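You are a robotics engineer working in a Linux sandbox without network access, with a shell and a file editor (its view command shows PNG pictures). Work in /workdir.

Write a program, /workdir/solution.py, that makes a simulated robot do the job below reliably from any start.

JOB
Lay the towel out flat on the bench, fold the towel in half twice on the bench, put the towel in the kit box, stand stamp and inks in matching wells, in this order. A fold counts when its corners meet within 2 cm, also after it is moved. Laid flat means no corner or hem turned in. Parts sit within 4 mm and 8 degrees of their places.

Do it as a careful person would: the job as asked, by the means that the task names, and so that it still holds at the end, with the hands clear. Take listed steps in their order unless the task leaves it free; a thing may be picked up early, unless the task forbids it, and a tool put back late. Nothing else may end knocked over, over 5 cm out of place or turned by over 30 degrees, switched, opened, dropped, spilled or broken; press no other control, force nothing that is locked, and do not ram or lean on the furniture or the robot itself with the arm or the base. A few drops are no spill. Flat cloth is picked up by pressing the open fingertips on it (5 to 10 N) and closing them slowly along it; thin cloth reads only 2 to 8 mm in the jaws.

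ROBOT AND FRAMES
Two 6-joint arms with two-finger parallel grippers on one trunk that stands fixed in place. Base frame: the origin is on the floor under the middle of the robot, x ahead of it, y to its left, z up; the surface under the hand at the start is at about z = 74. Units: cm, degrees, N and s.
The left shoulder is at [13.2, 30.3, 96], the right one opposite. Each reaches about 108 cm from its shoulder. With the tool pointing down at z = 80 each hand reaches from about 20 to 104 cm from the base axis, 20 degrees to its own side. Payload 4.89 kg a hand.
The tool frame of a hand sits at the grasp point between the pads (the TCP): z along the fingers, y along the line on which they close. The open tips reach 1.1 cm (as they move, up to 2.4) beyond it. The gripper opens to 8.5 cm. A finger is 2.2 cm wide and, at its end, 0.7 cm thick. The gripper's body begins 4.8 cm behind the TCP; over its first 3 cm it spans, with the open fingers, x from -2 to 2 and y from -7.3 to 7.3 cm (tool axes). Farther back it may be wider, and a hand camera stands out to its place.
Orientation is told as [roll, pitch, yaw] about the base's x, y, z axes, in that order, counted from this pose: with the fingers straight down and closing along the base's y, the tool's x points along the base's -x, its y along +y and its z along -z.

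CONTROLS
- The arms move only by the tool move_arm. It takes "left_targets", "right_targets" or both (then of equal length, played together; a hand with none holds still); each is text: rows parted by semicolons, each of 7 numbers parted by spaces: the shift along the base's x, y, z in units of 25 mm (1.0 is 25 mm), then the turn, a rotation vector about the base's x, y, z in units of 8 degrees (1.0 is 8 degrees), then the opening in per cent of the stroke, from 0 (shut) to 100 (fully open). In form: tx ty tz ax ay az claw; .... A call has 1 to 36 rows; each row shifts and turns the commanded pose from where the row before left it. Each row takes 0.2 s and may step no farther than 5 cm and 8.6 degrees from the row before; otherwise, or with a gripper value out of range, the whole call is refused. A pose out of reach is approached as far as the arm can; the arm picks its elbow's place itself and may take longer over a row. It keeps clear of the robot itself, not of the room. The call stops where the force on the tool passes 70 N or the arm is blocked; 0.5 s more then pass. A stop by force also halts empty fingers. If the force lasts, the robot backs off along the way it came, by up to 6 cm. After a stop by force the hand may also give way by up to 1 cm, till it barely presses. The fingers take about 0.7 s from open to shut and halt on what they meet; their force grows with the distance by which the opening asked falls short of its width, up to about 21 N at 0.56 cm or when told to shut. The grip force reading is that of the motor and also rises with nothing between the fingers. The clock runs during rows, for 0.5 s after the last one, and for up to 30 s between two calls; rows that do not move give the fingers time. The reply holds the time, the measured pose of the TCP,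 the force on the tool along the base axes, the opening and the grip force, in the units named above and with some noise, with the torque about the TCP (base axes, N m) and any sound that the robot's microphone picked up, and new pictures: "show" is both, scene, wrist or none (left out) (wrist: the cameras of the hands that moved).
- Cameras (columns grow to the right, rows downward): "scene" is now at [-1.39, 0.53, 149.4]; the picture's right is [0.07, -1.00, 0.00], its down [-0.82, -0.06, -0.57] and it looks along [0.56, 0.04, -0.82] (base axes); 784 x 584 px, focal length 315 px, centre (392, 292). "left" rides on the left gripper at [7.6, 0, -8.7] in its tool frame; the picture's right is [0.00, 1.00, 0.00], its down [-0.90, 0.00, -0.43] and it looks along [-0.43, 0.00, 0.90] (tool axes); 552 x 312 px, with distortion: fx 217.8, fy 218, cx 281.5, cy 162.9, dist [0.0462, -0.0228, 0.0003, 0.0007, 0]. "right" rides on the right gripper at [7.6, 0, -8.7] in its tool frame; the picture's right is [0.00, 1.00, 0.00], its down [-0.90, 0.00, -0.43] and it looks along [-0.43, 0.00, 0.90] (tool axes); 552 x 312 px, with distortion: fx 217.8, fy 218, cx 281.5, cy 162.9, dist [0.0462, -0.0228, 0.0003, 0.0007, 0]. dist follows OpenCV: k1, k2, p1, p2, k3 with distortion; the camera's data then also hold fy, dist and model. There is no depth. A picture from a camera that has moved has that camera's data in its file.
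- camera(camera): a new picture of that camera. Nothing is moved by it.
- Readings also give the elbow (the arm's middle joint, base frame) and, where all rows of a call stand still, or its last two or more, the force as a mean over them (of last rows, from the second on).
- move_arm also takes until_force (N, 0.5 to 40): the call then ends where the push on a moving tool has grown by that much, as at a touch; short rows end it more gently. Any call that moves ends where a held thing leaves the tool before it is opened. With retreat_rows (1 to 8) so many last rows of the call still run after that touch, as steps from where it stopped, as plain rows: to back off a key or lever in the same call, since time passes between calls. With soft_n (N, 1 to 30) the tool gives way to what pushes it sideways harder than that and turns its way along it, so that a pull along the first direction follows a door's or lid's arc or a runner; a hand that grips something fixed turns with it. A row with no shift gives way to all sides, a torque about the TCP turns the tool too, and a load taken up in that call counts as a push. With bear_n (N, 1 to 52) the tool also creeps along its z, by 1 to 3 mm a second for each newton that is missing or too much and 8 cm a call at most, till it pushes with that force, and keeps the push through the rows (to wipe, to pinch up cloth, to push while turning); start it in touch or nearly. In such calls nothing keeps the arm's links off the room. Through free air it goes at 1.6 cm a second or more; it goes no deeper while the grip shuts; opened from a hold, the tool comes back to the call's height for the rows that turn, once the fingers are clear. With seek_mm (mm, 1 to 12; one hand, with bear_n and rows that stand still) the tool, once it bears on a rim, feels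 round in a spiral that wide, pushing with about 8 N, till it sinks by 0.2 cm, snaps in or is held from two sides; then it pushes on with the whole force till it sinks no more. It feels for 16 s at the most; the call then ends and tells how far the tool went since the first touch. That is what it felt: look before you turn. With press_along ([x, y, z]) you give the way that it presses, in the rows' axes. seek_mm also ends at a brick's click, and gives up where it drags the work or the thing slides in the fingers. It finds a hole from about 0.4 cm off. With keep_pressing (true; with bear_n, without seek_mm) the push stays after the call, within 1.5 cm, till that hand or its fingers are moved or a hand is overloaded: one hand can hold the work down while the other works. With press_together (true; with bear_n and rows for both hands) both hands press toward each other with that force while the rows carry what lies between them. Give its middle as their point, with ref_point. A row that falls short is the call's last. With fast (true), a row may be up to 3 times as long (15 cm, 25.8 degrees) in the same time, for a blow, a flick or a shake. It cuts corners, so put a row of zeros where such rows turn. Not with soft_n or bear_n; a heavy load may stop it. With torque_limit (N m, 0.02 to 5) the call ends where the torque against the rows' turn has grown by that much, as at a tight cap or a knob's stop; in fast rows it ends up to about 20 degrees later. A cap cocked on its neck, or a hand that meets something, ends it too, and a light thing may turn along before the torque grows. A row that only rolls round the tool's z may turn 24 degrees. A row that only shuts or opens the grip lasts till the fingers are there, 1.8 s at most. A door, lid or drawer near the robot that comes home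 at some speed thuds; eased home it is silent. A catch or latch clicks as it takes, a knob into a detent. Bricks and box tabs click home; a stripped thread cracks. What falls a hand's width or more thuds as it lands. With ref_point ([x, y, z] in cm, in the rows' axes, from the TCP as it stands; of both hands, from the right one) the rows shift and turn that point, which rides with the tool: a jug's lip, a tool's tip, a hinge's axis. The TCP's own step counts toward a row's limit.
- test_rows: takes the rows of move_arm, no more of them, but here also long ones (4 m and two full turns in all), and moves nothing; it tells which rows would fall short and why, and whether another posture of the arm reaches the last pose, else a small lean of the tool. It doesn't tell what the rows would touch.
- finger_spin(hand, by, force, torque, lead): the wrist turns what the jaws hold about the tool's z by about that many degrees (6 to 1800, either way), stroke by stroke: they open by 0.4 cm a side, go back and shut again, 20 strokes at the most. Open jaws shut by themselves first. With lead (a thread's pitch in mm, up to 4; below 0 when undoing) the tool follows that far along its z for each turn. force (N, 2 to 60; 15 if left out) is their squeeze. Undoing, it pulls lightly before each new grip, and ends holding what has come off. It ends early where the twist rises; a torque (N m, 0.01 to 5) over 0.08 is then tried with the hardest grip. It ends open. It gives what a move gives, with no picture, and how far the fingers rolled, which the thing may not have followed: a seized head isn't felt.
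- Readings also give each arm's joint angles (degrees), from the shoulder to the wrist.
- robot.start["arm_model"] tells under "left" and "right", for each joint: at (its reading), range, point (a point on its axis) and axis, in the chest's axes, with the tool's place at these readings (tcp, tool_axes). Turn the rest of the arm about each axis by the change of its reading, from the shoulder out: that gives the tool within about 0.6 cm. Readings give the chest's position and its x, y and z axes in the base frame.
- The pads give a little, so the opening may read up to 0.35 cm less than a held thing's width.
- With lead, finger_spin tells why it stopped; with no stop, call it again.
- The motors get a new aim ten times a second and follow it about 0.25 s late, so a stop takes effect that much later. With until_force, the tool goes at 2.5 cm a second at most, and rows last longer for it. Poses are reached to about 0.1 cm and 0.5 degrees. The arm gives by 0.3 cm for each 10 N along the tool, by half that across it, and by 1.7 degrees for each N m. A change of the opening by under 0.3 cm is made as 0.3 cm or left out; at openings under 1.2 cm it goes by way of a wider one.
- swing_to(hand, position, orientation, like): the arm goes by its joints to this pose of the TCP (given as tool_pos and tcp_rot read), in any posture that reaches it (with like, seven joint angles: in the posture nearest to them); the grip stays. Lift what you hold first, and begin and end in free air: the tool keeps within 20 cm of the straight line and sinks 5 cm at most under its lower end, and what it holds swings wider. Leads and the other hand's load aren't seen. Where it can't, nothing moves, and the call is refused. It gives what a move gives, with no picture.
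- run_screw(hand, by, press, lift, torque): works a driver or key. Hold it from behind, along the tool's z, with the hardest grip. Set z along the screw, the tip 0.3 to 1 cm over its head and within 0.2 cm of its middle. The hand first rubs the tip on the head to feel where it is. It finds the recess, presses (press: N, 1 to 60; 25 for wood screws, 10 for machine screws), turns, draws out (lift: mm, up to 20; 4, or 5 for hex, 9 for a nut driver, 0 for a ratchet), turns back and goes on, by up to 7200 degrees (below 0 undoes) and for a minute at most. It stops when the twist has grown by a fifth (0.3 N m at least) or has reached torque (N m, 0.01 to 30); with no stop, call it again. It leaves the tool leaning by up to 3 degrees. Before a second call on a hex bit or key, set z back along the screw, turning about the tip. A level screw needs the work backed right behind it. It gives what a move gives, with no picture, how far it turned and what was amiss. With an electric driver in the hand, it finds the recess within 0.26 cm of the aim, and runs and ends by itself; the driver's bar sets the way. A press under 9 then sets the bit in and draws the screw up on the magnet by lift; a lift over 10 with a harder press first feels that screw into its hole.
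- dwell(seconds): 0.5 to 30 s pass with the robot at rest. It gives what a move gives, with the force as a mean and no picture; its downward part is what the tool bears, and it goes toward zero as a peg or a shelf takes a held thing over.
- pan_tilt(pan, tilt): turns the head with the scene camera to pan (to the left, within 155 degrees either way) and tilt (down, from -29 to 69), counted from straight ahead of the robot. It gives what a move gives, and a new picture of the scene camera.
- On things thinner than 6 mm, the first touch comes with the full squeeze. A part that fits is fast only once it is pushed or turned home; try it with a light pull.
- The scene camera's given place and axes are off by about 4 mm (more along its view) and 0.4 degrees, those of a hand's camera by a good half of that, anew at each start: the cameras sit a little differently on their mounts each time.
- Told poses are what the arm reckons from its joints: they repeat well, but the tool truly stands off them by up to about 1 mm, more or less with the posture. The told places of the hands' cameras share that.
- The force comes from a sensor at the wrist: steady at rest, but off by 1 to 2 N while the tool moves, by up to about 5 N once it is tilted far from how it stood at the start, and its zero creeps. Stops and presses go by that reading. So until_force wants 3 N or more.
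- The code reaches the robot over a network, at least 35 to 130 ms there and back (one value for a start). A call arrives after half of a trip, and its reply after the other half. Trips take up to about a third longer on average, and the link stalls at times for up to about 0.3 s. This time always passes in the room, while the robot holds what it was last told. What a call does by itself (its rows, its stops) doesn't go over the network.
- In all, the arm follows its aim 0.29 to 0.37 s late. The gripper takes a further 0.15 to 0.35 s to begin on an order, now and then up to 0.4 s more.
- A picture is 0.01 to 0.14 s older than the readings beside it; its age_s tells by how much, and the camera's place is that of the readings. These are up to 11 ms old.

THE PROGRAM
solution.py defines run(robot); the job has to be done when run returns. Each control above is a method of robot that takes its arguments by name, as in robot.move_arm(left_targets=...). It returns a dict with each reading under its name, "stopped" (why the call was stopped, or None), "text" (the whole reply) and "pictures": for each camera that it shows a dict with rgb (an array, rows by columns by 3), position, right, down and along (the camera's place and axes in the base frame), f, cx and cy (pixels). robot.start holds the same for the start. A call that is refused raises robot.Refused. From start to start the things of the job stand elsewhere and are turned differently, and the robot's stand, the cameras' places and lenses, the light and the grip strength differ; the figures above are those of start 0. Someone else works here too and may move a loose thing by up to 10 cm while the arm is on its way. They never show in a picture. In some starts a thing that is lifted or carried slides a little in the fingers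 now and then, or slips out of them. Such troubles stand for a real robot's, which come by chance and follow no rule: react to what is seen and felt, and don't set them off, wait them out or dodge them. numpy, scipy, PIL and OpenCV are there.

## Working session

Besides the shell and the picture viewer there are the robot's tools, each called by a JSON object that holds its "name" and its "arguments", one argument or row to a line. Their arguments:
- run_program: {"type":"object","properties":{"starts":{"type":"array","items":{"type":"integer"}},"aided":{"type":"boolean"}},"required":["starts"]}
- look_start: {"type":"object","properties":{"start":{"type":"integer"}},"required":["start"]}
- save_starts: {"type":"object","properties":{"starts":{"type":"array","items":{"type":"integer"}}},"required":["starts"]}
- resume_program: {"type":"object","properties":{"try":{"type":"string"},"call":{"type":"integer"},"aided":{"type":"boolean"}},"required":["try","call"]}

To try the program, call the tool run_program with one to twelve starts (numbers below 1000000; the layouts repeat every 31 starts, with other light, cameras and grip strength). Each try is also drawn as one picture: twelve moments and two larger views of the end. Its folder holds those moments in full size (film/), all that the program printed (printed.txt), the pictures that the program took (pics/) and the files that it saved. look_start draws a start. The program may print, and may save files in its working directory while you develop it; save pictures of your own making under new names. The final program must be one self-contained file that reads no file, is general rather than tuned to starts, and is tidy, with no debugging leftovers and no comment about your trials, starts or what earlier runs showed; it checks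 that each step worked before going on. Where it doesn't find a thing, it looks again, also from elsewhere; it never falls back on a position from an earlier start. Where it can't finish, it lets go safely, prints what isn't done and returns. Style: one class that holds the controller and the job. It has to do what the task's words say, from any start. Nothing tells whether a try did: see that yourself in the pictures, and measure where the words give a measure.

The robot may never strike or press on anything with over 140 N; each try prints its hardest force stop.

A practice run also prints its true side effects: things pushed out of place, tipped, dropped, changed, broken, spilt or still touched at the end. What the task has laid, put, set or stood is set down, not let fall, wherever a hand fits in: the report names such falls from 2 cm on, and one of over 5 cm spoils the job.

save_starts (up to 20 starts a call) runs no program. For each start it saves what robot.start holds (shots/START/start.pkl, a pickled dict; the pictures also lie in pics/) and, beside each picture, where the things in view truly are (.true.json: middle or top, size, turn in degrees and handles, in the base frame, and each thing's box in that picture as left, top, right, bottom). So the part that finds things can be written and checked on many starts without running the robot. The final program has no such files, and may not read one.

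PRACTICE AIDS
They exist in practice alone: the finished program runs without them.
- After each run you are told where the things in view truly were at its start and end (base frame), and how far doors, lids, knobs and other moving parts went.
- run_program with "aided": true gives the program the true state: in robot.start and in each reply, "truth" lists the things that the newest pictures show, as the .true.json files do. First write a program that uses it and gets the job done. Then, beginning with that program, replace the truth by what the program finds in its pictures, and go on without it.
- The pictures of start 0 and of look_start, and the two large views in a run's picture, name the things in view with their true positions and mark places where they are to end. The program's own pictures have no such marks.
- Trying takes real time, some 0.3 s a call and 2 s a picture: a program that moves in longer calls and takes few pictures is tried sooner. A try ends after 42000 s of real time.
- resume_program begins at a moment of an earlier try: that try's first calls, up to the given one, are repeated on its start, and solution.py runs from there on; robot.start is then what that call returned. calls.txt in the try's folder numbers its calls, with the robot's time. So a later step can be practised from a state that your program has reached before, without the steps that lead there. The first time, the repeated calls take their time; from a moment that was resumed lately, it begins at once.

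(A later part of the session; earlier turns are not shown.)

```bash
cd /workdir && ls && wc -l src/* && cat src/00_head.py src/10_arm.py
```

```text
__pycache__
dev
pics
runs
shots
solution.py
src
src_bak_104
start0
tmp
   151 src/00_head.py
   301 src/10_arm.py
   165 src/20_see.py
   210 src/30_survey.py
   193 src/40_towel_see.py
   443 src/50_towel_hold.py
   116 src/55_smooth.py
   351 src/60_fold.py
   193 src/70_parts.py
  2123 total
"""Lay a towel flat, fold it twice, put it in the kit box, then seat the stamp and the inks.

Units are cm, degrees and N, in the base frame.  A hand's pose is six numbers: the point where
its shut fingertips meet, its yaw, and its lean (a level vector toward which the fingers point,
as long as the angle by which they leave the vertical).
"""
from itertools import combinations, permutations, product
from types import SimpleNamespace

import cv2
import numpy as np
from scipy import ndimage
from scipy.spatial.transform import Rotation

HANDS = ("left", "right")
SIDE = {"left": 1.0, "right": -1.0}
OTHER = {"left": "right", "right": "left"}
NEAR, FAR = -1, 1               # the towel's two long sides, and the ways toward them

BENCH_Z = 74.0
STROKE = 8.5                    # widest opening of the jaws
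TIP = 2.4                       # from the TCP to the shut fingertips
CAMERA_MOUNT = (-7.6, 0.0, 8.7 + TIP)   # a hand's camera, from its fingertips
FINGERTIP_HALVES = (0.9, 0.5)   # of the end face of the shut fingers
WRIST_RANGE = 168.0
MAX_LEAN = 42.0                 # at the bench; with more, the forearm comes down on things
TRUNK_FRONT = 26.0              # a wrist stays ahead of this
NEAREST_HOLD = 32.0             # a crease is carried no nearer to an arm's base
ARM_GAP = 2.5                   # least room between the two arms
ROOM = (15.0, 135.0, -105.0, 115.0)     # x and y bounds of the bench map
WOOD = np.array([1.17, 1.0, 0.815])     # the bench's colour in a balanced picture
WOOD_WARMTH = 0.35

TOWEL_LONG, TOWEL_SHORT = 47.3, 34.4
TOWEL_AREA = TOWEL_LONG * TOWEL_SHORT
TOWEL_DIAGONAL = float(np.hypot(TOWEL_LONG, TOWEL_SHORT))
PAD_LONG, PAD_SHORT = TOWEL_LONG / 2, TOWEL_SHORT / 2      # the towel, folded twice
FIRM = 0.135                    # jaws narrower than this hold cloth by its very edge
DOUBLED = 0.225                 # jaws wider than this hold more than one layer
FOURFOLD = 0.285                # jaws wider than this hold four layers
WEDGED = 0.62                   # jaws wider than this have cloth standing across them
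OUTLINE_STEP = 0.2
PATCH = np.array(list(product(np.linspace(-0.5, 0.5, 9), repeat=2)))    # points all over a unit square
BITES = (2.6, 3.0, 3.8, 4.8)    # how much of a corner a pinch takes in, try after try
TRAIL_WIDTHS = (7, 10, 13, 14, 14, 12, 10, 8, 6)    # room beside a trailed towel, tail to head
FLING = ((-24, 0), (-16, 0), (-8, 0), (0, 0), (0, -2), (-7, -9), (-14, -17), (-17, -20))    # ahead, up
HOVER = 0.12                    # of a smoothing finger above the cloth
GRIP_INSET = 2.2                # of a pinch from the end of a crease
RIDGE_OPENING, WIDE_OPENING, RIDGE_FORCE = 4.6, 8.2, 10
CREASE_BITES = {1: 2.3, 2: 2.6, 4: 3.3}     # how much of a crease is in the jaws, by the towel's layers
PAD_THICKNESS = 0.4
ROUGH_TOLERANCE, STRIP_TOLERANCE, PAD_TOLERANCE = 3.0, 2.0, 2.0
DABS = np.arange(-6.6, 6.7, 2.2)            # along each half of the first fold
DAB_INSET = 1.3                 # of a dab from the edge of a fold
TAUTNESS = 0.014                # by this share a carried crease is stretched
BAY_REACH = 11.0                # from the middle of the bay to where the crease is let go
BRINK_ROOM = 28.0               # cloth can hang before a bench that is this far from the robot
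# How a lifted crease comes down.  Each stage gives the way still to go and the height, both as
# a share of the hanging length and some cm, and then the tilt of the hands.
OVER_BRINK = ((1, 7, 1, 2, 0), (1, 6, 0.45, 0, 0), (0.6, 3, 0.37, 0, 20), (0.25, 3, 0, 2.5, 30), (0, 0, 0, 1.3, 30))
OVER_WALL = ((1, 7, 1, 1.5, 0), (1, 0, 1, -0.5, 0), (0.2, 0.5, 0.36, 0, 0), (0, 0, 0, 1.5, 0))
WITH_SWING = ((1, 15, 1, 2, 0), (1, -3, 1, -6, 15), (0, 0, 0, 1.2, 30))
SWING = ((0.39, 0), (0, 0), (0.5, 0.125), (1, 1))      # shares ahead and down

WELL_PITCH, STAMP_PITCH = 5.4, 5.8
WELL_Z = BENCH_Z + 2.3          # top of the insert that holds the wells
RING_RADIUS = 2.47
CAP_RADIUS = 1.8
POT_HEIGHT = 4.9
STAMP_SIDE, BLOCK_HEIGHT, STAMP_HEIGHT = 3.8, 2.7, 6.3
KNOB_RADIUS = 1.28
TRAY_Z = BENCH_Z + 0.5          # floor of the tray, and of the box
BOX_HALF, BOX_DEPTH = 14.5, 3.1
BAY_HALVES = np.array([13.8, 10.5])     # of the box's compartment for the towel
INKS = ("red", "yellow", "green", "blue")
PART_HEIGHT = {"stamp": STAMP_HEIGHT, **dict.fromkeys(INKS, POT_HEIGHT)}
GRIP_HEIGHT = {"stamp": BLOCK_HEIGHT, **dict.fromkeys(INKS, 2.4)}    # fingertips above a part's foot


class KitJob:
    """Controls the two arms and carries out the job."""

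    def __init__(self, robot):
        self.robot = robot
        self.state = dict(robot.start)
        self.opening = {hand: self.state[hand + "_grip_width"] for hand in HANDS}
        self.arms = {hand: self.measure_arm(robot.start["arm_model"][hand]) for hand in HANDS}
        self.mount_error = {"left": np.zeros(3), "right": np.zeros(3), "scene": np.zeros(3)}
        self.wood_seen = {camera: [] for camera in self.mount_error}
        self.bench = None
        self.box = None
        self.box_home = None
        self.parts = {}
        self.done = []
        self.site = None
        self.towel_near = None
        self.misses = []
        self.laid = []

    # ------------------------------------------------------------------ small geometry

    @staticmethod
    def changed(record, **fields):
        return SimpleNamespace(**{**vars(record), **fields})

    @staticmethod
    def unit(vector):
        vector = np.asarray(vector, float)
        return vector / np.maximum(np.linalg.norm(vector, axis=-1, keepdims=True), 1e-9)

    @staticmethod
    def heading(vector):
        return float(np.degrees(np.arctan2(vector[1], vector[0])))

    @staticmethod
    def toward(degrees):
        return np.array([np.cos(np.radians(degrees)), np.sin(np.radians(degrees))])

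    @staticmethod
    def leftward(vector):
        return np.array([-vector[1], vector[0]])

    @staticmethod
    def wrap(degrees, period=360.0):
        return (degrees + period / 2) % period - period / 2

    @staticmethod
    def gap(a, b):
        return float(np.linalg.norm(np.asarray(a)[:2] - np.asarray(b)[:2]))

    @staticmethod
    def at(point, z, yaw, lean=(0.0, 0.0)):
        return np.array([point[0], point[1], z, yaw, lean[0], lean[1]], float)

    @staticmethod
    def shifted(pose, by=(0.0, 0.0), z=None):
        pose = np.array(pose, float)
        pose[:2] += by
        if z is not None:
            pose[2] = z
        return pose

    @staticmethod
    def raised(pose, by):
        return pose + [0, 0, by, 0, 0, 0]

    def arc(self, first, last, profile):
        """Poses between two others, each given by its share of the way and its height."""
        return [self.shifted(first + share * (last - first), z=BENCH_Z + height)
                for share, height in profile]

    # ------------------------------------------------------------------ arm model

    def measure_arm(self, model):
        """Link lengths and offsets of one arm, from the robot's own description."""
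        points = np.array(model["point"]) + self.state["chest position"]
        normal = np.array(model["axis"][1])
        base, shoulder, _, elbow, wrist, _, flange = points

        def in_plane(vector):
            return np.linalg.norm(vector - normal * (vector @ normal))

        tcp = np.array(model["tcp"]) + self.state["chest position"]
        knuckle = (flange - wrist) @ model["axis"][5]
        return SimpleNamespace(
            base=base, upper=in_plane(elbow - shoulder), fore=in_plane(wrist - elbow),
            offset=(points[5] - base) @ normal, knuckle=abs(knuckle),
            hand=abs((tcp - wrist) @ model["axis"][6]) + TIP)

    @staticmethod
    def turn_of(pose):
        lean = Rotation.from_rotvec([pose[5], -pose[4], 0.0], degrees=True)
        return lean * Rotation.from_euler("z", pose[3], degrees=True)

    def fingers_of(self, pose):
        angle = np.radians(np.hypot(pose[4], pose[5]))
        return np.append(np.sin(angle) * self.unit(pose[4:6]), -np.cos(angle))

    def pose_of(self, tip, turn):
        fingers = turn.apply([0.0, 0.0, -1.0])
        lean = np.degrees(np.arccos(np.clip(-fingers[2], -1, 1))) * self.unit(fingers[:2])
        pose = self.at(tip, tip[2], 0.0, lean)
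        pose[3] = (self.turn_of(pose).inv() * turn).as_rotvec(degrees=True)[2]
        return pose

    def pose(self, hand):
        """The hand's present pose, with its yaw counted the way that the wrist can turn."""
        turn = Rotation.from_euler("xyz", self.state[hand + "_tcp_rot"], degrees=True)
        tip = self.state[hand + "_tool_pos"] + turn.apply([0.0, 0.0, -TIP])
        return self.unwound(hand, self.pose_of(tip, turn))

    def unwound(self, hand, pose):
        joints = self.posture(hand, pose)
        about = joints.bearing + joints.twist
        return self.at(pose, pose[2], about + self.wrap(pose[3] - about), pose[4:6])

    def posture(self, hand, pose):
        """Where the arm's joints are for a pose, and how much reach it has to spare."""
        arm = self.arms[hand]
        fingers = self.fingers_of(pose)
        knuckle = pose[:3] - arm.hand * fingers
        out = (knuckle - arm.base)[:2]
        skew = np.arcsin(np.clip(arm.offset / np.linalg.norm(out), -1, 1))
        bearing = self.heading(out) - np.degrees(skew)
        ahead = np.append(self.toward(bearing), 0.0)
        normal = np.append(self.toward(bearing + 90), 0.0)
        forward = self.unit(np.cross(fingers, normal))
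        corner = knuckle - arm.knuckle * forward
        wrist = corner - arm.offset * normal
        span = np.linalg.norm(wrist - arm.base)
        cosine = (arm.upper ** 2 + span ** 2 - arm.fore ** 2) / (2 * arm.upper * span)
        rise = np.arctan2(wrist[2] - arm.base[2], (wrist - arm.base) @ ahead)
        rise += np.arccos(np.clip(cosine, -1, 1))
        elbow = arm.base + arm.upper * (np.cos(rise) * ahead + [0.0, 0.0, np.sin(rise)])
        return SimpleNamespace(bearing=bearing, spare=arm.upper + arm.fore - span, elbow=elbow,
                               wrist=wrist, corner=corner, knuckle=knuckle,
                               inboard=arm.offset * normal,
                               cramped=span < 25 or (wrist - arm.base) @ ahead < 15,
                               twist=-self.heading(self.turn_of(pose).inv().apply(forward)))

    def reachable(self, hand, pose):
        return self.posture(hand, pose).spare >= 0.7

    def comfortable(self, hand, pose, spare=1.2):
        """Whether the arm takes a pose with room to spare, in its joints and from the wall."""
        joints = self.posture(hand, pose)
        return (joints.spare >= spare and abs(joints.twist) < WRIST_RANGE and not joints.cramped
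                and not self.overhang(hand, pose))

    def overhang(self, hand, pose):
        """By how much a hand is too near the bench's far edge, where a wall may stand."""
        if self.bench is None or pose[:2] @ self.bench.back < self.bench.depth - 35:
            return 0.0
        joints = self.posture(hand, pose)
        bulges = pose[:3] + self.turn_of(pose).apply([CAMERA_MOUNT, (0, 3, 8), (0, -3, 8)])
        bulges = np.vstack([bulges, joints.knuckle, joints.corner])
        return max((bulges[:, :2] @ self.bench.back).max() + 6.0 - self.bench.depth, 0.0)

    def allowed(self, hand, pose):
        """The nearest pose that is within reach and clear of the wall."""
        pose = self.leaned(hand, pose)
        excess = self.overhang(hand, pose)
        return self.shifted(pose, -excess * self.bench.back) if excess else pose

    def leaned(self, hand, pose, way=None):
        """The pose, leaning just as far as the arm needs (outward unless told), else drawn in."""
        if self.reachable(hand, pose):
            return pose
        outward = self.unit(pose[:2] - self.arms[hand].base[:2])
        way = outward if way is None else way
        along, most = pose[4:6] @ way, np.clip(MAX_LEAN + pose[2] - BENCH_Z - 2, MAX_LEAN, 76)
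        room = max(np.sqrt(max(along ** 2 + most ** 2 - pose[4:6] @ pose[4:6], 0)) - along, 0)

        def eased(amount):
            inward, lean = -max(amount - room, 0) * outward, min(amount, room) * way
            return pose + [*inward, 0, 0, *lean]

        low, high = 0.0, room + 30
        for _ in range(9):
            middle = (low + high) / 2
            low, high = (low, middle) if self.reachable(hand, eased(middle)) else (middle, high)
        return eased(high)

    def body(self, hand, pose, opening):
        """Spheres (x, y, z, radius) that cover the arm and its hand."""
        joints, base = self.posture(hand, pose), self.arms[hand].base
        turn = self.turn_of(pose)
        camera_side, closing, back = turn.apply([[-1, 0, 0], [0, 1, 0], [0, 0, 1]])
        tip, inboard = pose[:3], joints.inboard
        limbs = [(base + inboard, joints.elbow + inboard, 7.5),
                 (joints.elbow + inboard, joints.elbow, 7.5),
                 (joints.elbow, joints.wrist, 5.0),
                 (joints.wrist - 0.1 * inboard, joints.corner, 5.0),
                 (1.2 * joints.corner - 0.2 * joints.knuckle, joints.knuckle, 4.7),
                 (joints.knuckle + 2 * back, tip + 11 * back, 4.7),
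                 (tip + 11.5 * back - 2.5 * camera_side, tip + 12 * back + 8 * camera_side, 3.0)]
        for sign in (-1, 1):
            root = tip + 8 * back + sign * (2.5 + 0.3 * opening) * closing
            limbs.append((tip + back + sign * opening / 2 * closing, root, 2.2))
        spheres = []
        for start, end, radius in limbs:
            count = int(np.linalg.norm(end - start) / (0.6 * radius)) + 2
            spheres += [[*centre, radius] for centre in np.linspace(start, end, count)]
        return np.array(spheres)

    def headroom(self, pose, opening):
        """How far a hand, apart from its fingertips, stays above the bench and what is on it."""
        half = opening / 2
        stations = [(1.1, half + 1.3, 3.0), (2.0, half + 3.0, 5.0), (2.0, 6.4 + 0.22 * half, 8.5),
                    (4.3, 2.5, 11.0)]
        outline = ndimage.zoom(stations, (2.5, 1), order=1)
        points = [(a * x, b * y, z) for x, y, z in outline for a in (-1, 1) for b in (-1, 1)]
        points += [(x, y, z) for x, z in ((-5.5, 10.0), (-9.8, 11.0)) for y in (-2.4, 2.4)]
        points = pose[:3] + self.turn_of(pose).apply(points)
        return float((points[:, 2] - self.ground(points, 1.0)).min())

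    def ground(self, points, radius):
        """The height of what lies under these points, or this near to them."""
        return np.select([self.depth_in_bay(points) > radius, self.depth_in_box(points) > -radius,
                          self.clearance(points) < radius, self.on_bench(points) > -radius],
                         [TRAY_Z, TRAY_Z + BOX_DEPTH, TRAY_Z + STAMP_HEIGHT, BENCH_Z])

    def manageable(self, hand, pose, before=None):
        """Whether the arm takes a pose clear of everything, without unwinding its wrist on the way."""
        joints = self.posture(hand, pose)
        if joints.spare < 0.9 or before is not None and abs(joints.twist - self.posture(hand, before).twist) > 180:
            return False
        bulges = np.array([joints.knuckle, joints.corner, joints.wrist])
        return (joints.knuckle[0] > TRUNK_FRONT and self.comfortable(hand, pose, 0.9)
                and self.gap(joints.knuckle, self.arms[hand].base) > NEAREST_HOLD
                and (pose[2] > BENCH_Z + 15 or self.headroom(pose, 2.0) > 0.7
                     and (bulges[:, 2] - self.ground(bulges, 8.0)).min() > 9))

    def room_between(self, poses, opening=4.0):
        """The clear distance between the two arms at these poses."""
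        return self.apart(*(self.body(hand, poses[hand], opening) for hand in HANDS))

    @staticmethod
    def apart(first, second):
        distance = np.linalg.norm(first[:, None, :3] - second[None, :, :3], axis=2)
        return float((distance - first[:, None, 3] - second[None, :, 3]).min())

    def cheapest(self, options, opening):
        """Of each hand's options (a pose and a cost), the best that keep the arms apart, or None."""
        bodies = {}
        for choice in sorted(product(*options.values()), key=lambda both: sum(o.cost for o in both)):
            for hand, option in zip(options, choice):
                if id(option) not in bodies:
                    bodies[id(option)] = self.body(hand, option.pose, opening)
            if len(choice) == 1 or self.apart(*(bodies[id(option)] for option in choice)) > ARM_GAP:
                return dict(zip(options, choice))
        return None

    # ------------------------------------------------------------------ motion

    def call(self, control, **arguments):
        reply = getattr(self.robot, control)(**arguments)
        self.state.update(reply)
        return reply

    def send(self, rows, **options):
        targets = {hand + "_targets": "; ".join(" ".join(f"{value:.4f}" for value in row)
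                                                for row in own) for hand, own in rows.items()}
        return self.call("move_arm", **targets, **options)

    def rows_along(self, hand, poses):
        turns = Rotation.concatenate([self.turn_of(pose) for pose in poses])
        tcp = poses[:, :3] - TIP * turns.apply([0.0, 0.0, -1.0])
        steps = (turns[1:] * turns[:-1].inv()).as_rotvec(degrees=True)
        claw = np.full(len(steps), np.clip(100 * self.opening[hand] / STROKE, 0, 100))
        return np.column_stack([np.diff(tcp, axis=0) / 2.5, steps / 8, claw])

    def timed(self, paths, step, ease):
        """Turn waypoints into one pose a row, in step for both hands and smoothed over `ease`."""
        routes = {}
        for hand, waypoints in paths.items():
            stops = [self.pose(hand)]
            stops += [self.unwound(hand, self.allowed(hand, pose)) for pose in waypoints]
            legs = [np.linspace(a, b, 13)[1:] for a, b in zip(stops, stops[1:])]
            routes[hand] = np.array(stops[:1] + [self.allowed(hand, p) for p in np.vstack(legs)])
        effort = 1e-6
        for hand, route in routes.items():
            rows = self.rows_along(hand, route)
            effort = np.maximum(effort, np.linalg.norm(rows[:, :3], axis=1) * 2.5 / step)
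            effort = np.maximum(effort, np.linalg.norm(rows[:, 3:6], axis=1))
        clock = np.concatenate([[0.0], np.cumsum(effort)])
        ticks = np.linspace(0.0, clock[-1], int(np.ceil(clock[-1])) + 1)
        ticks = np.pad(ticks, ease - 1, mode="edge")
        window = np.ones(ease) / ease
        return {hand: np.column_stack([np.convolve(np.interp(ticks, clock, column), window, "valid")
                                       for column in route.T]) for hand, route in routes.items()}

    def move(self, paths, step=4.5, ease=2, opening=None, **options):
        """Lead each hand through its waypoints.  True if nothing stopped it and it got there."""
        if opening is not None:
            self.opening.update({hand: opening for hand in paths})
        routes = self.timed(paths, step, ease)
        for first in range(0, len(next(iter(routes.values()))) - 1, 35):
            rows = {}
            for hand, route in routes.items():
                part = route[first + 1:first + 36]
                part = part + np.outer(np.linspace(1, 0, len(part) + 1)[1:],
                                       self.pose(hand) - route[first])
                rows[hand] = self.rows_along(hand, np.vstack([self.pose(hand), part, part[-1]]))
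            try:
                if self.send(rows, **options)["stopped"]:
                    return False
            except self.robot.Refused:
                return False
        return all(np.linalg.norm(self.pose(hand)[:3] - route[-1, :3]) < 1.5
                   for hand, route in routes.items())

    def play(self, paths, counts, **options):
        """Lead each hand through its waypoints in one call, with so many rows to each."""
        clock, rows = np.cumsum([0, *counts]), {}
        for hand, path in paths.items():
            columns = [np.interp(range(clock[-1] + 1), clock, column)
                       for column in np.vstack([self.pose(hand), path]).T]
            rows[hand] = self.rows_along(hand, np.column_stack(columns))
        return self.send(rows, **options)

    def go(self, paths, **options):
        """A move that has to arrive."""
        if not self.move(paths, **options):
            raise RuntimeError(self.state["stopped"] or "a hand did not get to its place")

    def set_jaws(self, hands, opening):
        self.opening.update({hand: opening for hand in hands})
        self.send({hand: [[0, 0, 0, 0, 0, 0, 100 * opening / STROKE]] for hand in hands})

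    def width(self, hand):
        return self.state[hand + "_grip_width"]

    def risen(self, hand, z):
        """The hand's pose, upright and at least this high."""
        pose = self.pose(hand)
        return self.at(pose, max(pose[2], z), pose[3])

    def travel(self, goals, over=BENCH_Z + 12, **options):
        """Take empty hands to their goals, high enough to pass over all that is on the bench."""
        def paths():
            return {hand: [self.risen(hand, over), self.shifted(goal, z=max(goal[2], over)), goal]
                    for hand, goal in goals.items()}

        if len(goals) == 1:
            self.make_way(*paths().popitem())
        if not self.move(paths(), **options):
            if self.state["stopped"]:
                raise RuntimeError(self.state["stopped"])
            self.park(*(hand for hand in HANDS if hand not in self.holding()))
            self.go(paths(), **options)

    def make_way(self, hand, waypoints):
        """Park the idle arm, as far out as need be, if it stands in the way of the working one."""
        idle, stops = OTHER[hand], [self.pose(hand), *waypoints]
        poses = np.vstack([np.linspace(a, b, 5) for a, b in zip(stops, stops[1:])])
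        swept = np.vstack([self.body(hand, self.leaned(hand, pose), STROKE) for pose in poses])

        def room(pose):
            return min(self.apart(swept, self.body(idle, pose, STROKE)), 6)

        if room(self.pose(idle)) < 6 and idle not in self.holding():
            spots = [self.shifted(self.parked(idle), [-out / 3, SIDE[idle] * out]) for out in (0, 10, 20)]
            self.go({idle: [self.risen(idle, BENCH_Z + 14), max(spots, key=room)]})

    def parked(self, hand):
        aside = 14.0 if hand == "left" else 4.0
        return self.at(self.arms[hand].base[:2] + [42.0, aside], BENCH_Z + 26, 0.0)

    def park(self, *hands):
        self.go({hand: [self.risen(hand, BENCH_Z + 14), self.parked(hand)] for hand in hands})
```

```bash
cd /workdir && cat src/60_fold.py
```

```text
    # ------------------------------------------------------------------ folding and boxing
    # Both hands pinch up the ends of a crease and lift it, so that the two halves hang side by
    # side.  Drawn along as they come down, the hems trail out evenly and lie on each other.

    def checked(self, shape, long, tolerance):
        """The outline of the folded towel, which has to be a clean rectangle of this length."""
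        if min(max(self.misfit(shape, *size)) for size in permutations((long, PAD_SHORT))) > tolerance:
            raise RuntimeError("the towel's corners don't meet")
        return shape

    def crease_of(self, shape, heading, layers):
        """The line to lift an outline by, across the side that runs most nearly along a heading."""
        corners = self.box_round(shape).corners
        sides = np.roll(corners, -1, axis=0) - corners
        sides = (sides - np.roll(sides, 2, axis=0)) / 2
        heading += self.wrap(self.heading(max(sides, key=np.linalg.norm)) - heading, 90)
        length, width = ((sides @ self.toward(heading + turn)).max() for turn in (0, 90))
        return self.crease_at(corners.mean(axis=0), heading, length, width, layers)

    def crease_at(self, centre, heading, length, width, layers):
        """The line to lift a towel by: its middle line, or its last crease once it has four layers.

        Of the depth that the towel will have behind that line, a drop hangs from the fingertips.
        """
        ahead, depth = (length / 2 - CREASE_BITES[4], length) if layers == 4 else (0.0, length / 2)
        return SimpleNamespace(middle=centre + ahead * self.toward(heading), heading=heading, layers=layers,
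                               sense=int(layers == 4), span=width - 2 * GRIP_INSET, depth=depth,
                               drop=depth - CREASE_BITES[layers])

    def crease_after(self, crease, berth):
        """The next line to lift the towel by, once it is halved onto a berth."""
        centre, long, wide = self.middle_on(crease, berth), crease.depth, crease.span + 2 * GRIP_INSET
        if crease.layers == 1:
            return self.crease_at(centre, berth.heading + 90, wide, long, 2)
        return self.crease_at(centre, berth.heading, long, wide, 4)

    def middle_on(self, crease, berth):
        return berth.end + (crease.depth / 2 - crease.drop) * self.toward(berth.heading)

    def fold_lengthwise(self, shape):
        """Fold the flat towel into a long strip.  Gives the crease for the second fold."""
        missing = self.box_round(shape).missing
        plan = self.lift_and_lay(self.crease_of(shape, self.site.angle, 1), self.pinch_ridge)
        self.find_box()
        self.mark_obstacles()
        shape = self.checked(self.find_towel(), TOWEL_LONG, ROUGH_TOLERANCE)
        crease = self.crease_of(shape, plan.berth.heading + 90, 2)
        self.press_strip(crease)
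        shape = self.checked(self.scan_strip(shape, crease), TOWEL_LONG, STRIP_TOLERANCE)
        # The fuller of the two upper corners is the one to go underneath: it is less apt to turn in.
        return self.changed(self.crease_of(shape, crease.heading, 2), sense=np.sign(missing @ [1, -1, 1, -1]))

    def scan_strip(self, shape, crease):
        """The strip's outline, seen anew from straight above both of its ends."""
        way = self.toward(crease.heading % 180)
        self.travel({hand: self.overhead(hand, crease.middle + SIDE[hand] * PAD_LONG * way,
                                         self.heading(-SIDE[hand] * way)) for hand in HANDS}, opening=STROKE)
        return self.silhouette([*map(self.picture, HANDS), *shape.pictures], shape.centre, 35, 0.1) or shape

    def press_strip(self, crease):
        """Dab along the strip's folded side, so that it stays sharp."""
        way = self.toward(crease.heading % 180)
        middle = crease.middle + (crease.span / 2 + GRIP_INSET - DAB_INSET) * self.toward(crease.heading - 90)
        for along in DABS:
            self.dab({hand: middle + (along + SIDE[hand] * 11.6) * way for hand in HANDS}, way, 0.08)
        self.lift(HANDS, 5)

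    def press_pad(self, crease, closed):
        """Dab along the last crease and then along the closed side; that draws the layers level."""
        ahead = self.toward(crease.heading)
        half_width = crease.span / 2 + GRIP_INSET
        corner = crease.middle + (CREASE_BITES[4] - DAB_INSET) * ahead + (half_width - DAB_INSET) * closed
        for way, length in ((-closed, PAD_SHORT), (-ahead, PAD_LONG)):
            spots = corner + np.outer(np.arange(length - 7, 3, -2.2)[::-1], way)
            hand = min(HANDS, key=lambda hand: sum(
                min((stand.cost for stand in self.dabbing_stands(hand, spot, way, 0.0)), default=200) for spot in spots))
            for spot in spots:
                self.dab({hand: spot}, way, PAD_THICKNESS - 0.1)
            self.lift([hand], 5)
            self.pressed()

    def pressed(self):
        pass

    def dab(self, spots, way, height):
        """Press the cloth down to a height with the open fingertips, round a spot for each hand."""
        stands = self.cheapest({hand: list(self.dabbing_stands(hand, spot, way, height))
                                for hand, spot in spots.items()}, WIDE_OPENING)
        if stands is None:
            return
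        if any(abs(stand.pose - self.pose(hand)).max() > 7.5 for hand, stand in stands.items()):
            self.travel({hand: self.raised(stand.pose, 2.6) for hand, stand in stands.items()}, opening=WIDE_OPENING)
        self.play({hand: [self.shifted(self.pose(hand), z=stand.pose[2] + 2.6),
                          *(self.raised(stand.pose, by) for by in (2.6, 0.6, 0, 0))]
                   for hand, stand in stands.items()}, [1, 2, 1, 1, 2])

    def dabbing_stands(self, hand, point, way, height):
        """The poses in which both open fingertips bear on the cloth round a point."""
        for pose in self.stances(hand, point, way, 0.0, WIDE_OPENING):
            sloping, _, upright = abs(self.turn_of(pose).as_matrix()[2])
            pose[2] += FINGERTIP_HALVES[0] * sloping - self.shortening(WIDE_OPENING) * upright + height
            yield SimpleNamespace(pose=pose, cost=np.hypot(*pose[4:6]) + abs(pose - self.pose(hand))[3:].sum() / 2)

    def fold_across(self, crease):
        """Fold the strip in half.  Gives the crease to carry it by."""
        plan = self.lift_and_lay(crease, self.pinch_ruck)
        crease = self.crease_of(self.checked(self.find_towel(36), PAD_LONG, ROUGH_TOLERANCE), plan.berth.heading, 4)
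        self.press_pad(crease, self.toward(crease.heading - 90 * plan.sense))
        return self.crease_of(self.checked(self.find_towel(36), PAD_LONG, PAD_TOLERANCE), crease.heading, 4)

    def box_towel(self, crease):
        """Lift the folded towel by its last crease into the bay, and see that it lies inside."""
        self.find_box()
        self.lift_and_lay(crease, self.pinch_crease)
        self.find_box()
        shape = self.checked(self.find_towel(36), PAD_LONG, PAD_TOLERANCE)
        if self.depth_in_bay(shape.outline).min() < -1.0:
            raise RuntimeError("the towel hangs over the wall of the box")

    def lift_and_lay(self, crease, grasp):
        """Take the towel by a crease and lay it on the handiest berth.  Gives the plan followed."""
        plan = self.plan_lift(crease)
        self.pick_up(plan, grasp)
        self.fly(plan)
        self.release_ridge()
        return plan

    def berths_for(self, crease):
        """Places to lay a crease, the handiest first."""
        if crease.layers == 4:
            return self.berths_in_bay()
        berths = [*self.berths_at_brink(crease), *self.berths_by_box(crease), *self.berths_on_bench(crease)]
        return sorted(berths, key=lambda berth: berth.trouble)[:15]

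    def berths_in_bay(self):
        """The ways into the bay: over a wall, or else straight down."""
        return [SimpleNamespace(end=self.box.bay + BAY_REACH * way, heading=self.heading(way),
                                floor=TRAY_Z, profile=OVER_WALL[skip:], trouble=6.0 * skip + self.drift(way))
                for skip in (0, 1) for way in (-self.box.along, self.box.along)]

    def drift(self, way):
        """What speaks against drawing cloth over the box's wall this way: the box follows a little."""
        return max((self.box.centre - self.box_home) @ way, 0) ** 2

    def berths_at_brink(self, crease):
        """Berths onto which the towel is drawn over the near edge of the bench."""
        out, brink = self.bench.edges[2]
        if -brink < BRINK_ROOM:
            return []
        ends = (brink - crease.drop - 3.0) * out + np.outer(np.arange(-60, 60), self.leftward(out))
        return self.rated(crease, ends, self.heading(-out), OVER_BRINK, crease.drop - 1)

    def berths_by_box(self, crease):
        """Berths onto which the strip is drawn out of the bay, over a wall."""
        for way, half in zip((self.box.along, self.box.across), BAY_HALVES * (crease.layers == 2)):
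            if half:
                ends = self.box.bay + np.outer([half + crease.drop + 4.0], way)
                yield from self.rated(crease, ends, self.heading(way), OVER_WALL, crease.drop - 2, 1 + self.drift(way))

    def berths_on_bench(self, crease):
        """Berths with no edge before them, where the lowest layer is apt to end a little short."""
        ends = self.bench.grid.points[::3, ::3, :2].reshape(-1, 2)
        ends = ends[(np.linalg.norm(ends - crease.middle, axis=1) < 45) & (self.elbow_room(ends) > 0)]
        for turn in range(-180, 180, 15):
            trouble = 3.0 * crease.layers + (self.wrap(turn, 180) / (90 * crease.layers)) ** 2
            yield from self.rated(crease, ends, crease.heading + turn, WITH_SWING, crease.drop + 12, trouble)

    def rated(self, crease, ends, heading, profile, run, trouble=0.0):
        """The berth at the best of these ends, by its room over a run and its reach; if there is one."""
        way, along = self.toward(heading), self.toward(heading + 90)
        patch = (PATCH * [run + 2, crease.span + 2 * GRIP_INSET] - [run / 2 - 1, 0]) @ [way, along]
        again = self.crease_after(crease, SimpleNamespace(end=ends, heading=heading)).middle
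        margins = [self.elbow_room(ends[:, None] + patch).min(axis=1) - 2.5]
        for hand, arm in self.arms.items():
            own = ends + SIDE[hand] * along[1] * crease.span / 2 * along - arm.base[:2]
            spans = np.linalg.norm([own, own - (crease.drop + profile[0][1]) * way], axis=2)
            margins += [*0.6 * (100 - spans), *0.6 * (spans - NEAREST_HOLD),
                        0.5 * (92 - np.linalg.norm(again - arm.base[:2], axis=1))]
        trouble += (np.exp(-0.6 * np.array(margins)).sum(axis=0)
                    + np.linalg.norm(ends - run * way - crease.middle, axis=1) / 300)
        best = trouble.argmin()
        if margins[0][best] > -2:
            yield SimpleNamespace(end=ends[best], heading=heading, floor=BENCH_Z, profile=profile,
                                  trouble=trouble[best])

    @staticmethod
    def strain(hold):
        return sum(grip.cost for grip in hold.values())

    def holds_on(self, crease):
        """The ways for both hands to stand on the ends of a crease, the most upright first."""
        line, holds = np.array([*crease.middle, BENCH_Z + 1.0, crease.heading, 0.0]), []
        for side in (1, -1):
            ways = [[list(self.leanings(hand, SimpleNamespace(offset=side * SIDE[hand] * crease.span / 2,
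                                                              turn=turn, pose=None), line))
                     for turn in (-90, 90)] for hand in HANDS]
            holds += [self.cheapest(dict(zip(HANDS, options)), RIDGE_OPENING) for options in product(*ways)]
        return sorted(filter(None, holds), key=self.strain)

    def leanings(self, hand, grip, line):
        """The ways to hold one end of a line (x, y, z, heading, wished tilt) after the grip's last pose.

        The fingers lean along the line, nearly as they pinched it, and tilt round it.
        """
        way = self.toward(line[3])
        along = self.leftward(way)
        if grip.pose is None:
            before = []
            options = [dict(lean=lean, pinched=lean, tilt=0, cost=(lean / 20) ** 2) for lean in range(-35, 36, 7)]
        else:
            before = [grip.pose]
            options = [dict(lean=grip.pinched + bend, tilt=tilt,
                            cost=(bend / 12) ** 2 + ((tilt - line[4]) / (45 - abs(line[4]) / 2)) ** 2 + ((tilt - grip.tilt) / 70) ** 2)
                       for bend, tilt in product((0, -9, 9, -18, 18), grip.tilt + np.arange(-30, 31, 10))]
        for option in options:
            upright = self.at(line[:2] + grip.offset * along, line[2], line[3] + grip.turn, option["lean"] * along)
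            tilting = self.turn_of(self.at(line, 0.0, 0.0, -option["tilt"] * way))
            pose = self.unwound(hand, self.pose_of(upright[:3], tilting * self.turn_of(upright)))
            if self.manageable(hand, pose, *before):
                yield self.changed(grip, pose=pose, **option)

    def flight(self, crease, berth, turn):
        """The lines by which a crease rises, turns by this much on its way, and lands on a berth."""
        way, heading = self.toward(berth.heading), crease.heading + turn
        sense = np.sign(way @ self.toward(heading))
        landing = [[*berth.end - (back * crease.drop + more_back) * way,
                    berth.floor + up * crease.drop + more_up, heading, sense * tilt]
                   for back, more_back, up, more_up, tilt in berth.profile]
        count = int(max(abs(turn) / 22, self.gap(crease.middle, landing[0]) / 14)) + 1
        lines = np.linspace([*crease.middle, 0.0, crease.heading, 0.0], landing[0], 4 * count + 1)
        under = lines[:, :2] + np.multiply.outer(np.linspace(-0.5, 0.5, 7) * crease.span, self.toward(lines[:, 3] + 90).T)
        lines[:, 2] = ndimage.maximum_filter1d(self.ground(under, 3.5).max(axis=0), 7) + crease.drop + 2
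        return np.vstack([lines[::4], landing])

    def plan_lift(self, crease):
        plan = self.easiest_lift(crease, 60.0, crease.layers < 4)
        if plan is None:
            raise RuntimeError("the two hands can't carry the towel from where it lies")
        return plan

    def easiest_lift(self, crease, budget, look_ahead):
        """The way to lift and lay a crease that is easiest, counting the lift to follow; or None."""
        best, firsts = None, self.holds_on(crease)
        for berth in self.berths_for(crease):
            for plan in self.flights(crease, berth, firsts, budget):
                if look_ahead and plan.cost < budget:
                    sequel = self.easiest_lift(self.crease_after(crease, berth), min(budget - plan.cost, 25.0), False)
                    plan.cost += sequel.cost if sequel else 25.0
                if plan.cost < budget:
                    best, budget = plan, 0.9 * plan.cost - 0.3
        return best

    def flights(self, crease, berth, firsts, budget):
        """The series of holds that take a crease to a berth.

        Their sense is 1 if the half that lies ahead of the crease comes to lie underneath, else -1.
        """
        turns = {sense: self.wrap(berth.heading - crease.heading + 90 * (1 - sense)) for sense in (1, -1)}
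        for (sense, turn), first in product(turns.items(), firsts):
            holds, lines = [first], self.flight(crease, berth, turn)
            cost = berth.trouble + 2 * self.strain(first) + (turn / 120) ** 2 + 4.0 * (sense == -crease.sense)
            cost += 2.0 * (lines[:, 2].max() > TRAY_Z + STAMP_HEIGHT + crease.drop)
            while cost < budget and len(holds) <= len(lines) and abs(turn) < 150:
                holds.append(self.cheapest({hand: list(self.leanings(hand, grip, lines[len(holds) - 1]))
                                            for hand, grip in holds[-1].items()}, 1.0))
                cost += self.strain(holds[-1]) / 3 if holds[-1] else np.inf
            if cost < budget and len(holds) > len(lines):
                yield SimpleNamespace(cost=cost, holds=holds, crease=crease, berth=berth, sense=sense)

    def pick_up(self, plan, grasp):
        stands = {hand: grip.pose for hand, grip in plan.holds[0].items()}
        self.travel({hand: self.aside(hand, stand) for hand, stand in stands.items()}, opening=RIDGE_OPENING)
        self.go({hand: [self.shifted(stand, z=BENCH_Z + 7)] for hand, stand in stands.items()})
        grasp(stands, self.toward(plan.crease.heading))

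    def fly(self, plan):
        """Lift the crease that the hands have pinched, and lay it on its berth."""
        height = max(BENCH_Z + 6, *(self.pose(hand)[2] + 1 for hand in HANDS))
        self.go({hand: [self.shifted(grip.pose, z=height)] for hand, grip in plan.holds[0].items()}, step=1.0)
        if min(map(self.width, HANDS)) < FIRM:
            raise RuntimeError("a hand has not got hold of the towel")
        paths = {hand: np.array([hold[hand].pose for hold in plan.holds]) for hand in HANDS}
        stretch = TAUTNESS / 2 * (paths["left"] - paths["right"]) * [1, 1, 0, 0, 0, 0]
        paths = {hand: path + SIDE[hand] * stretch for hand, path in paths.items()}
        count = len(plan.berth.profile)
        self.carry({hand: path[1:-count] for hand, path in paths.items()}, step=2.0, ease=6)
        self.towel_near = self.middle_on(plan.crease, plan.berth)
        land = self.swing_down if plan.berth.profile is WITH_SWING else self.draw_down
        land({hand: path[-count:] for hand, path in paths.items()})

    def swing_down(self, paths):
        """Swing the hems back as they come down: landing upright, the lowest would turn under."""
        swings = {hand: [high + (low - high) * [ahead, ahead, down, ahead, ahead, ahead] for ahead, down in SWING]
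                  for hand, (high, low, *_) in paths.items()}
        self.carry({hand: [paths[hand][0], swing[0]] for hand, swing in swings.items()}, step=1.6, ease=5)
        self.play({hand: self.pose(hand) + swing[1:] - swing[0] for hand, swing in swings.items()},
                  [1] * (len(SWING) - 1), fast=True)
        self.draw_down({hand: path[2:] for hand, path in paths.items()})

    def draw_down(self, paths):
        self.carry(paths, step=1.6, ease=3)

    def aside(self, hand, pose):
        """A pose above this one, and well away from the other hand."""
        return self.at(pose[:2] + 12 * self.unit(self.parked(hand)[:2] - self.parked(OTHER[hand])[:2]),
                       BENCH_Z + 13, pose[3], pose[4:6] / 2)

    def pinch_ridge(self, poses, way, opening=RIDGE_OPENING):
        """Press the open fingertips on the cloth and gather it up between them."""
        self.go({hand: [self.shifted(pose, z=BENCH_Z + 2.5)] for hand, pose in poses.items()}, opening=opening)
        self.settle(poses)
        self.stroke(dict.fromkeys(poses, 0 * way), 0.0, RIDGE_FORCE, (4, 9, 3))

    def pinch_crease(self, poses, way):
        """Pin all four layers down with one finger, and sweep the crease up to it with the other."""
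        opening = CREASE_BITES[4] + 1.0
        roll = self.roll_over(PAD_THICKNESS, opening)
        poses = {hand: pose + [*opening / 2 * way, 0, 0, *-roll * way] for hand, pose in poses.items()}
        self.go({hand: [self.shifted(pose, z=BENCH_Z + 3)] for hand, pose in poses.items()}, opening=opening)
        self.settle(poses)
        self.stroke(dict.fromkeys(poses, way), 0.0, RIDGE_FORCE, (4, 9, 3), PAD_THICKNESS)

    def pinch_ruck(self, poses, way):
        """Pinch up both layers of a halved towel.

        At the open side a pinch takes in more of the upper layer than of the lower.  So the
        hand there grips anew, on the ruck that the other one holds up.
        """
        for opening in (RIDGE_OPENING, RIDGE_OPENING + 1, RIDGE_OPENING + 2):
            self.pinch_ridge({hand: pose for hand, pose in poses.items() if hand not in self.holding()}, way, opening)
            if len(self.holding()) == 2:
                break
        for height in (6.0, 3.2):
            self.carry({hand: [self.shifted(pose, z=BENCH_Z + height)] for hand, pose in poses.items()}, step=1.2)
        astray = [max(HANDS, key=lambda hand: poses[hand][:2] @ self.leftward(way))]
        for height in (1.8, 1.3, 0.8, 1.8, 0.8):
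            for hand in astray:
                self.set_jaws([hand], 2.8)
                self.go({hand: [self.shifted(poses[hand], z=BENCH_Z + height)]}, step=1.2)
                self.set_jaws([hand], 0.0)
            astray = [hand for hand in HANDS if not FOURFOLD < self.width(hand) < WEDGED]
        if astray:
            raise RuntimeError("a hand has not got hold of both layers")

    def release_ridge(self):
        """Open both hands, draw them back along the fingers, and part them."""
        self.set_jaws(HANDS, 1.8)
        poses = {hand: self.pose(hand) for hand in HANDS}
        self.move({hand: [pose - [*5.5 * self.fingers_of(pose), 0, 0, 0], self.aside(hand, pose)]
                   for hand, pose in poses.items()}, step=2.5)
```

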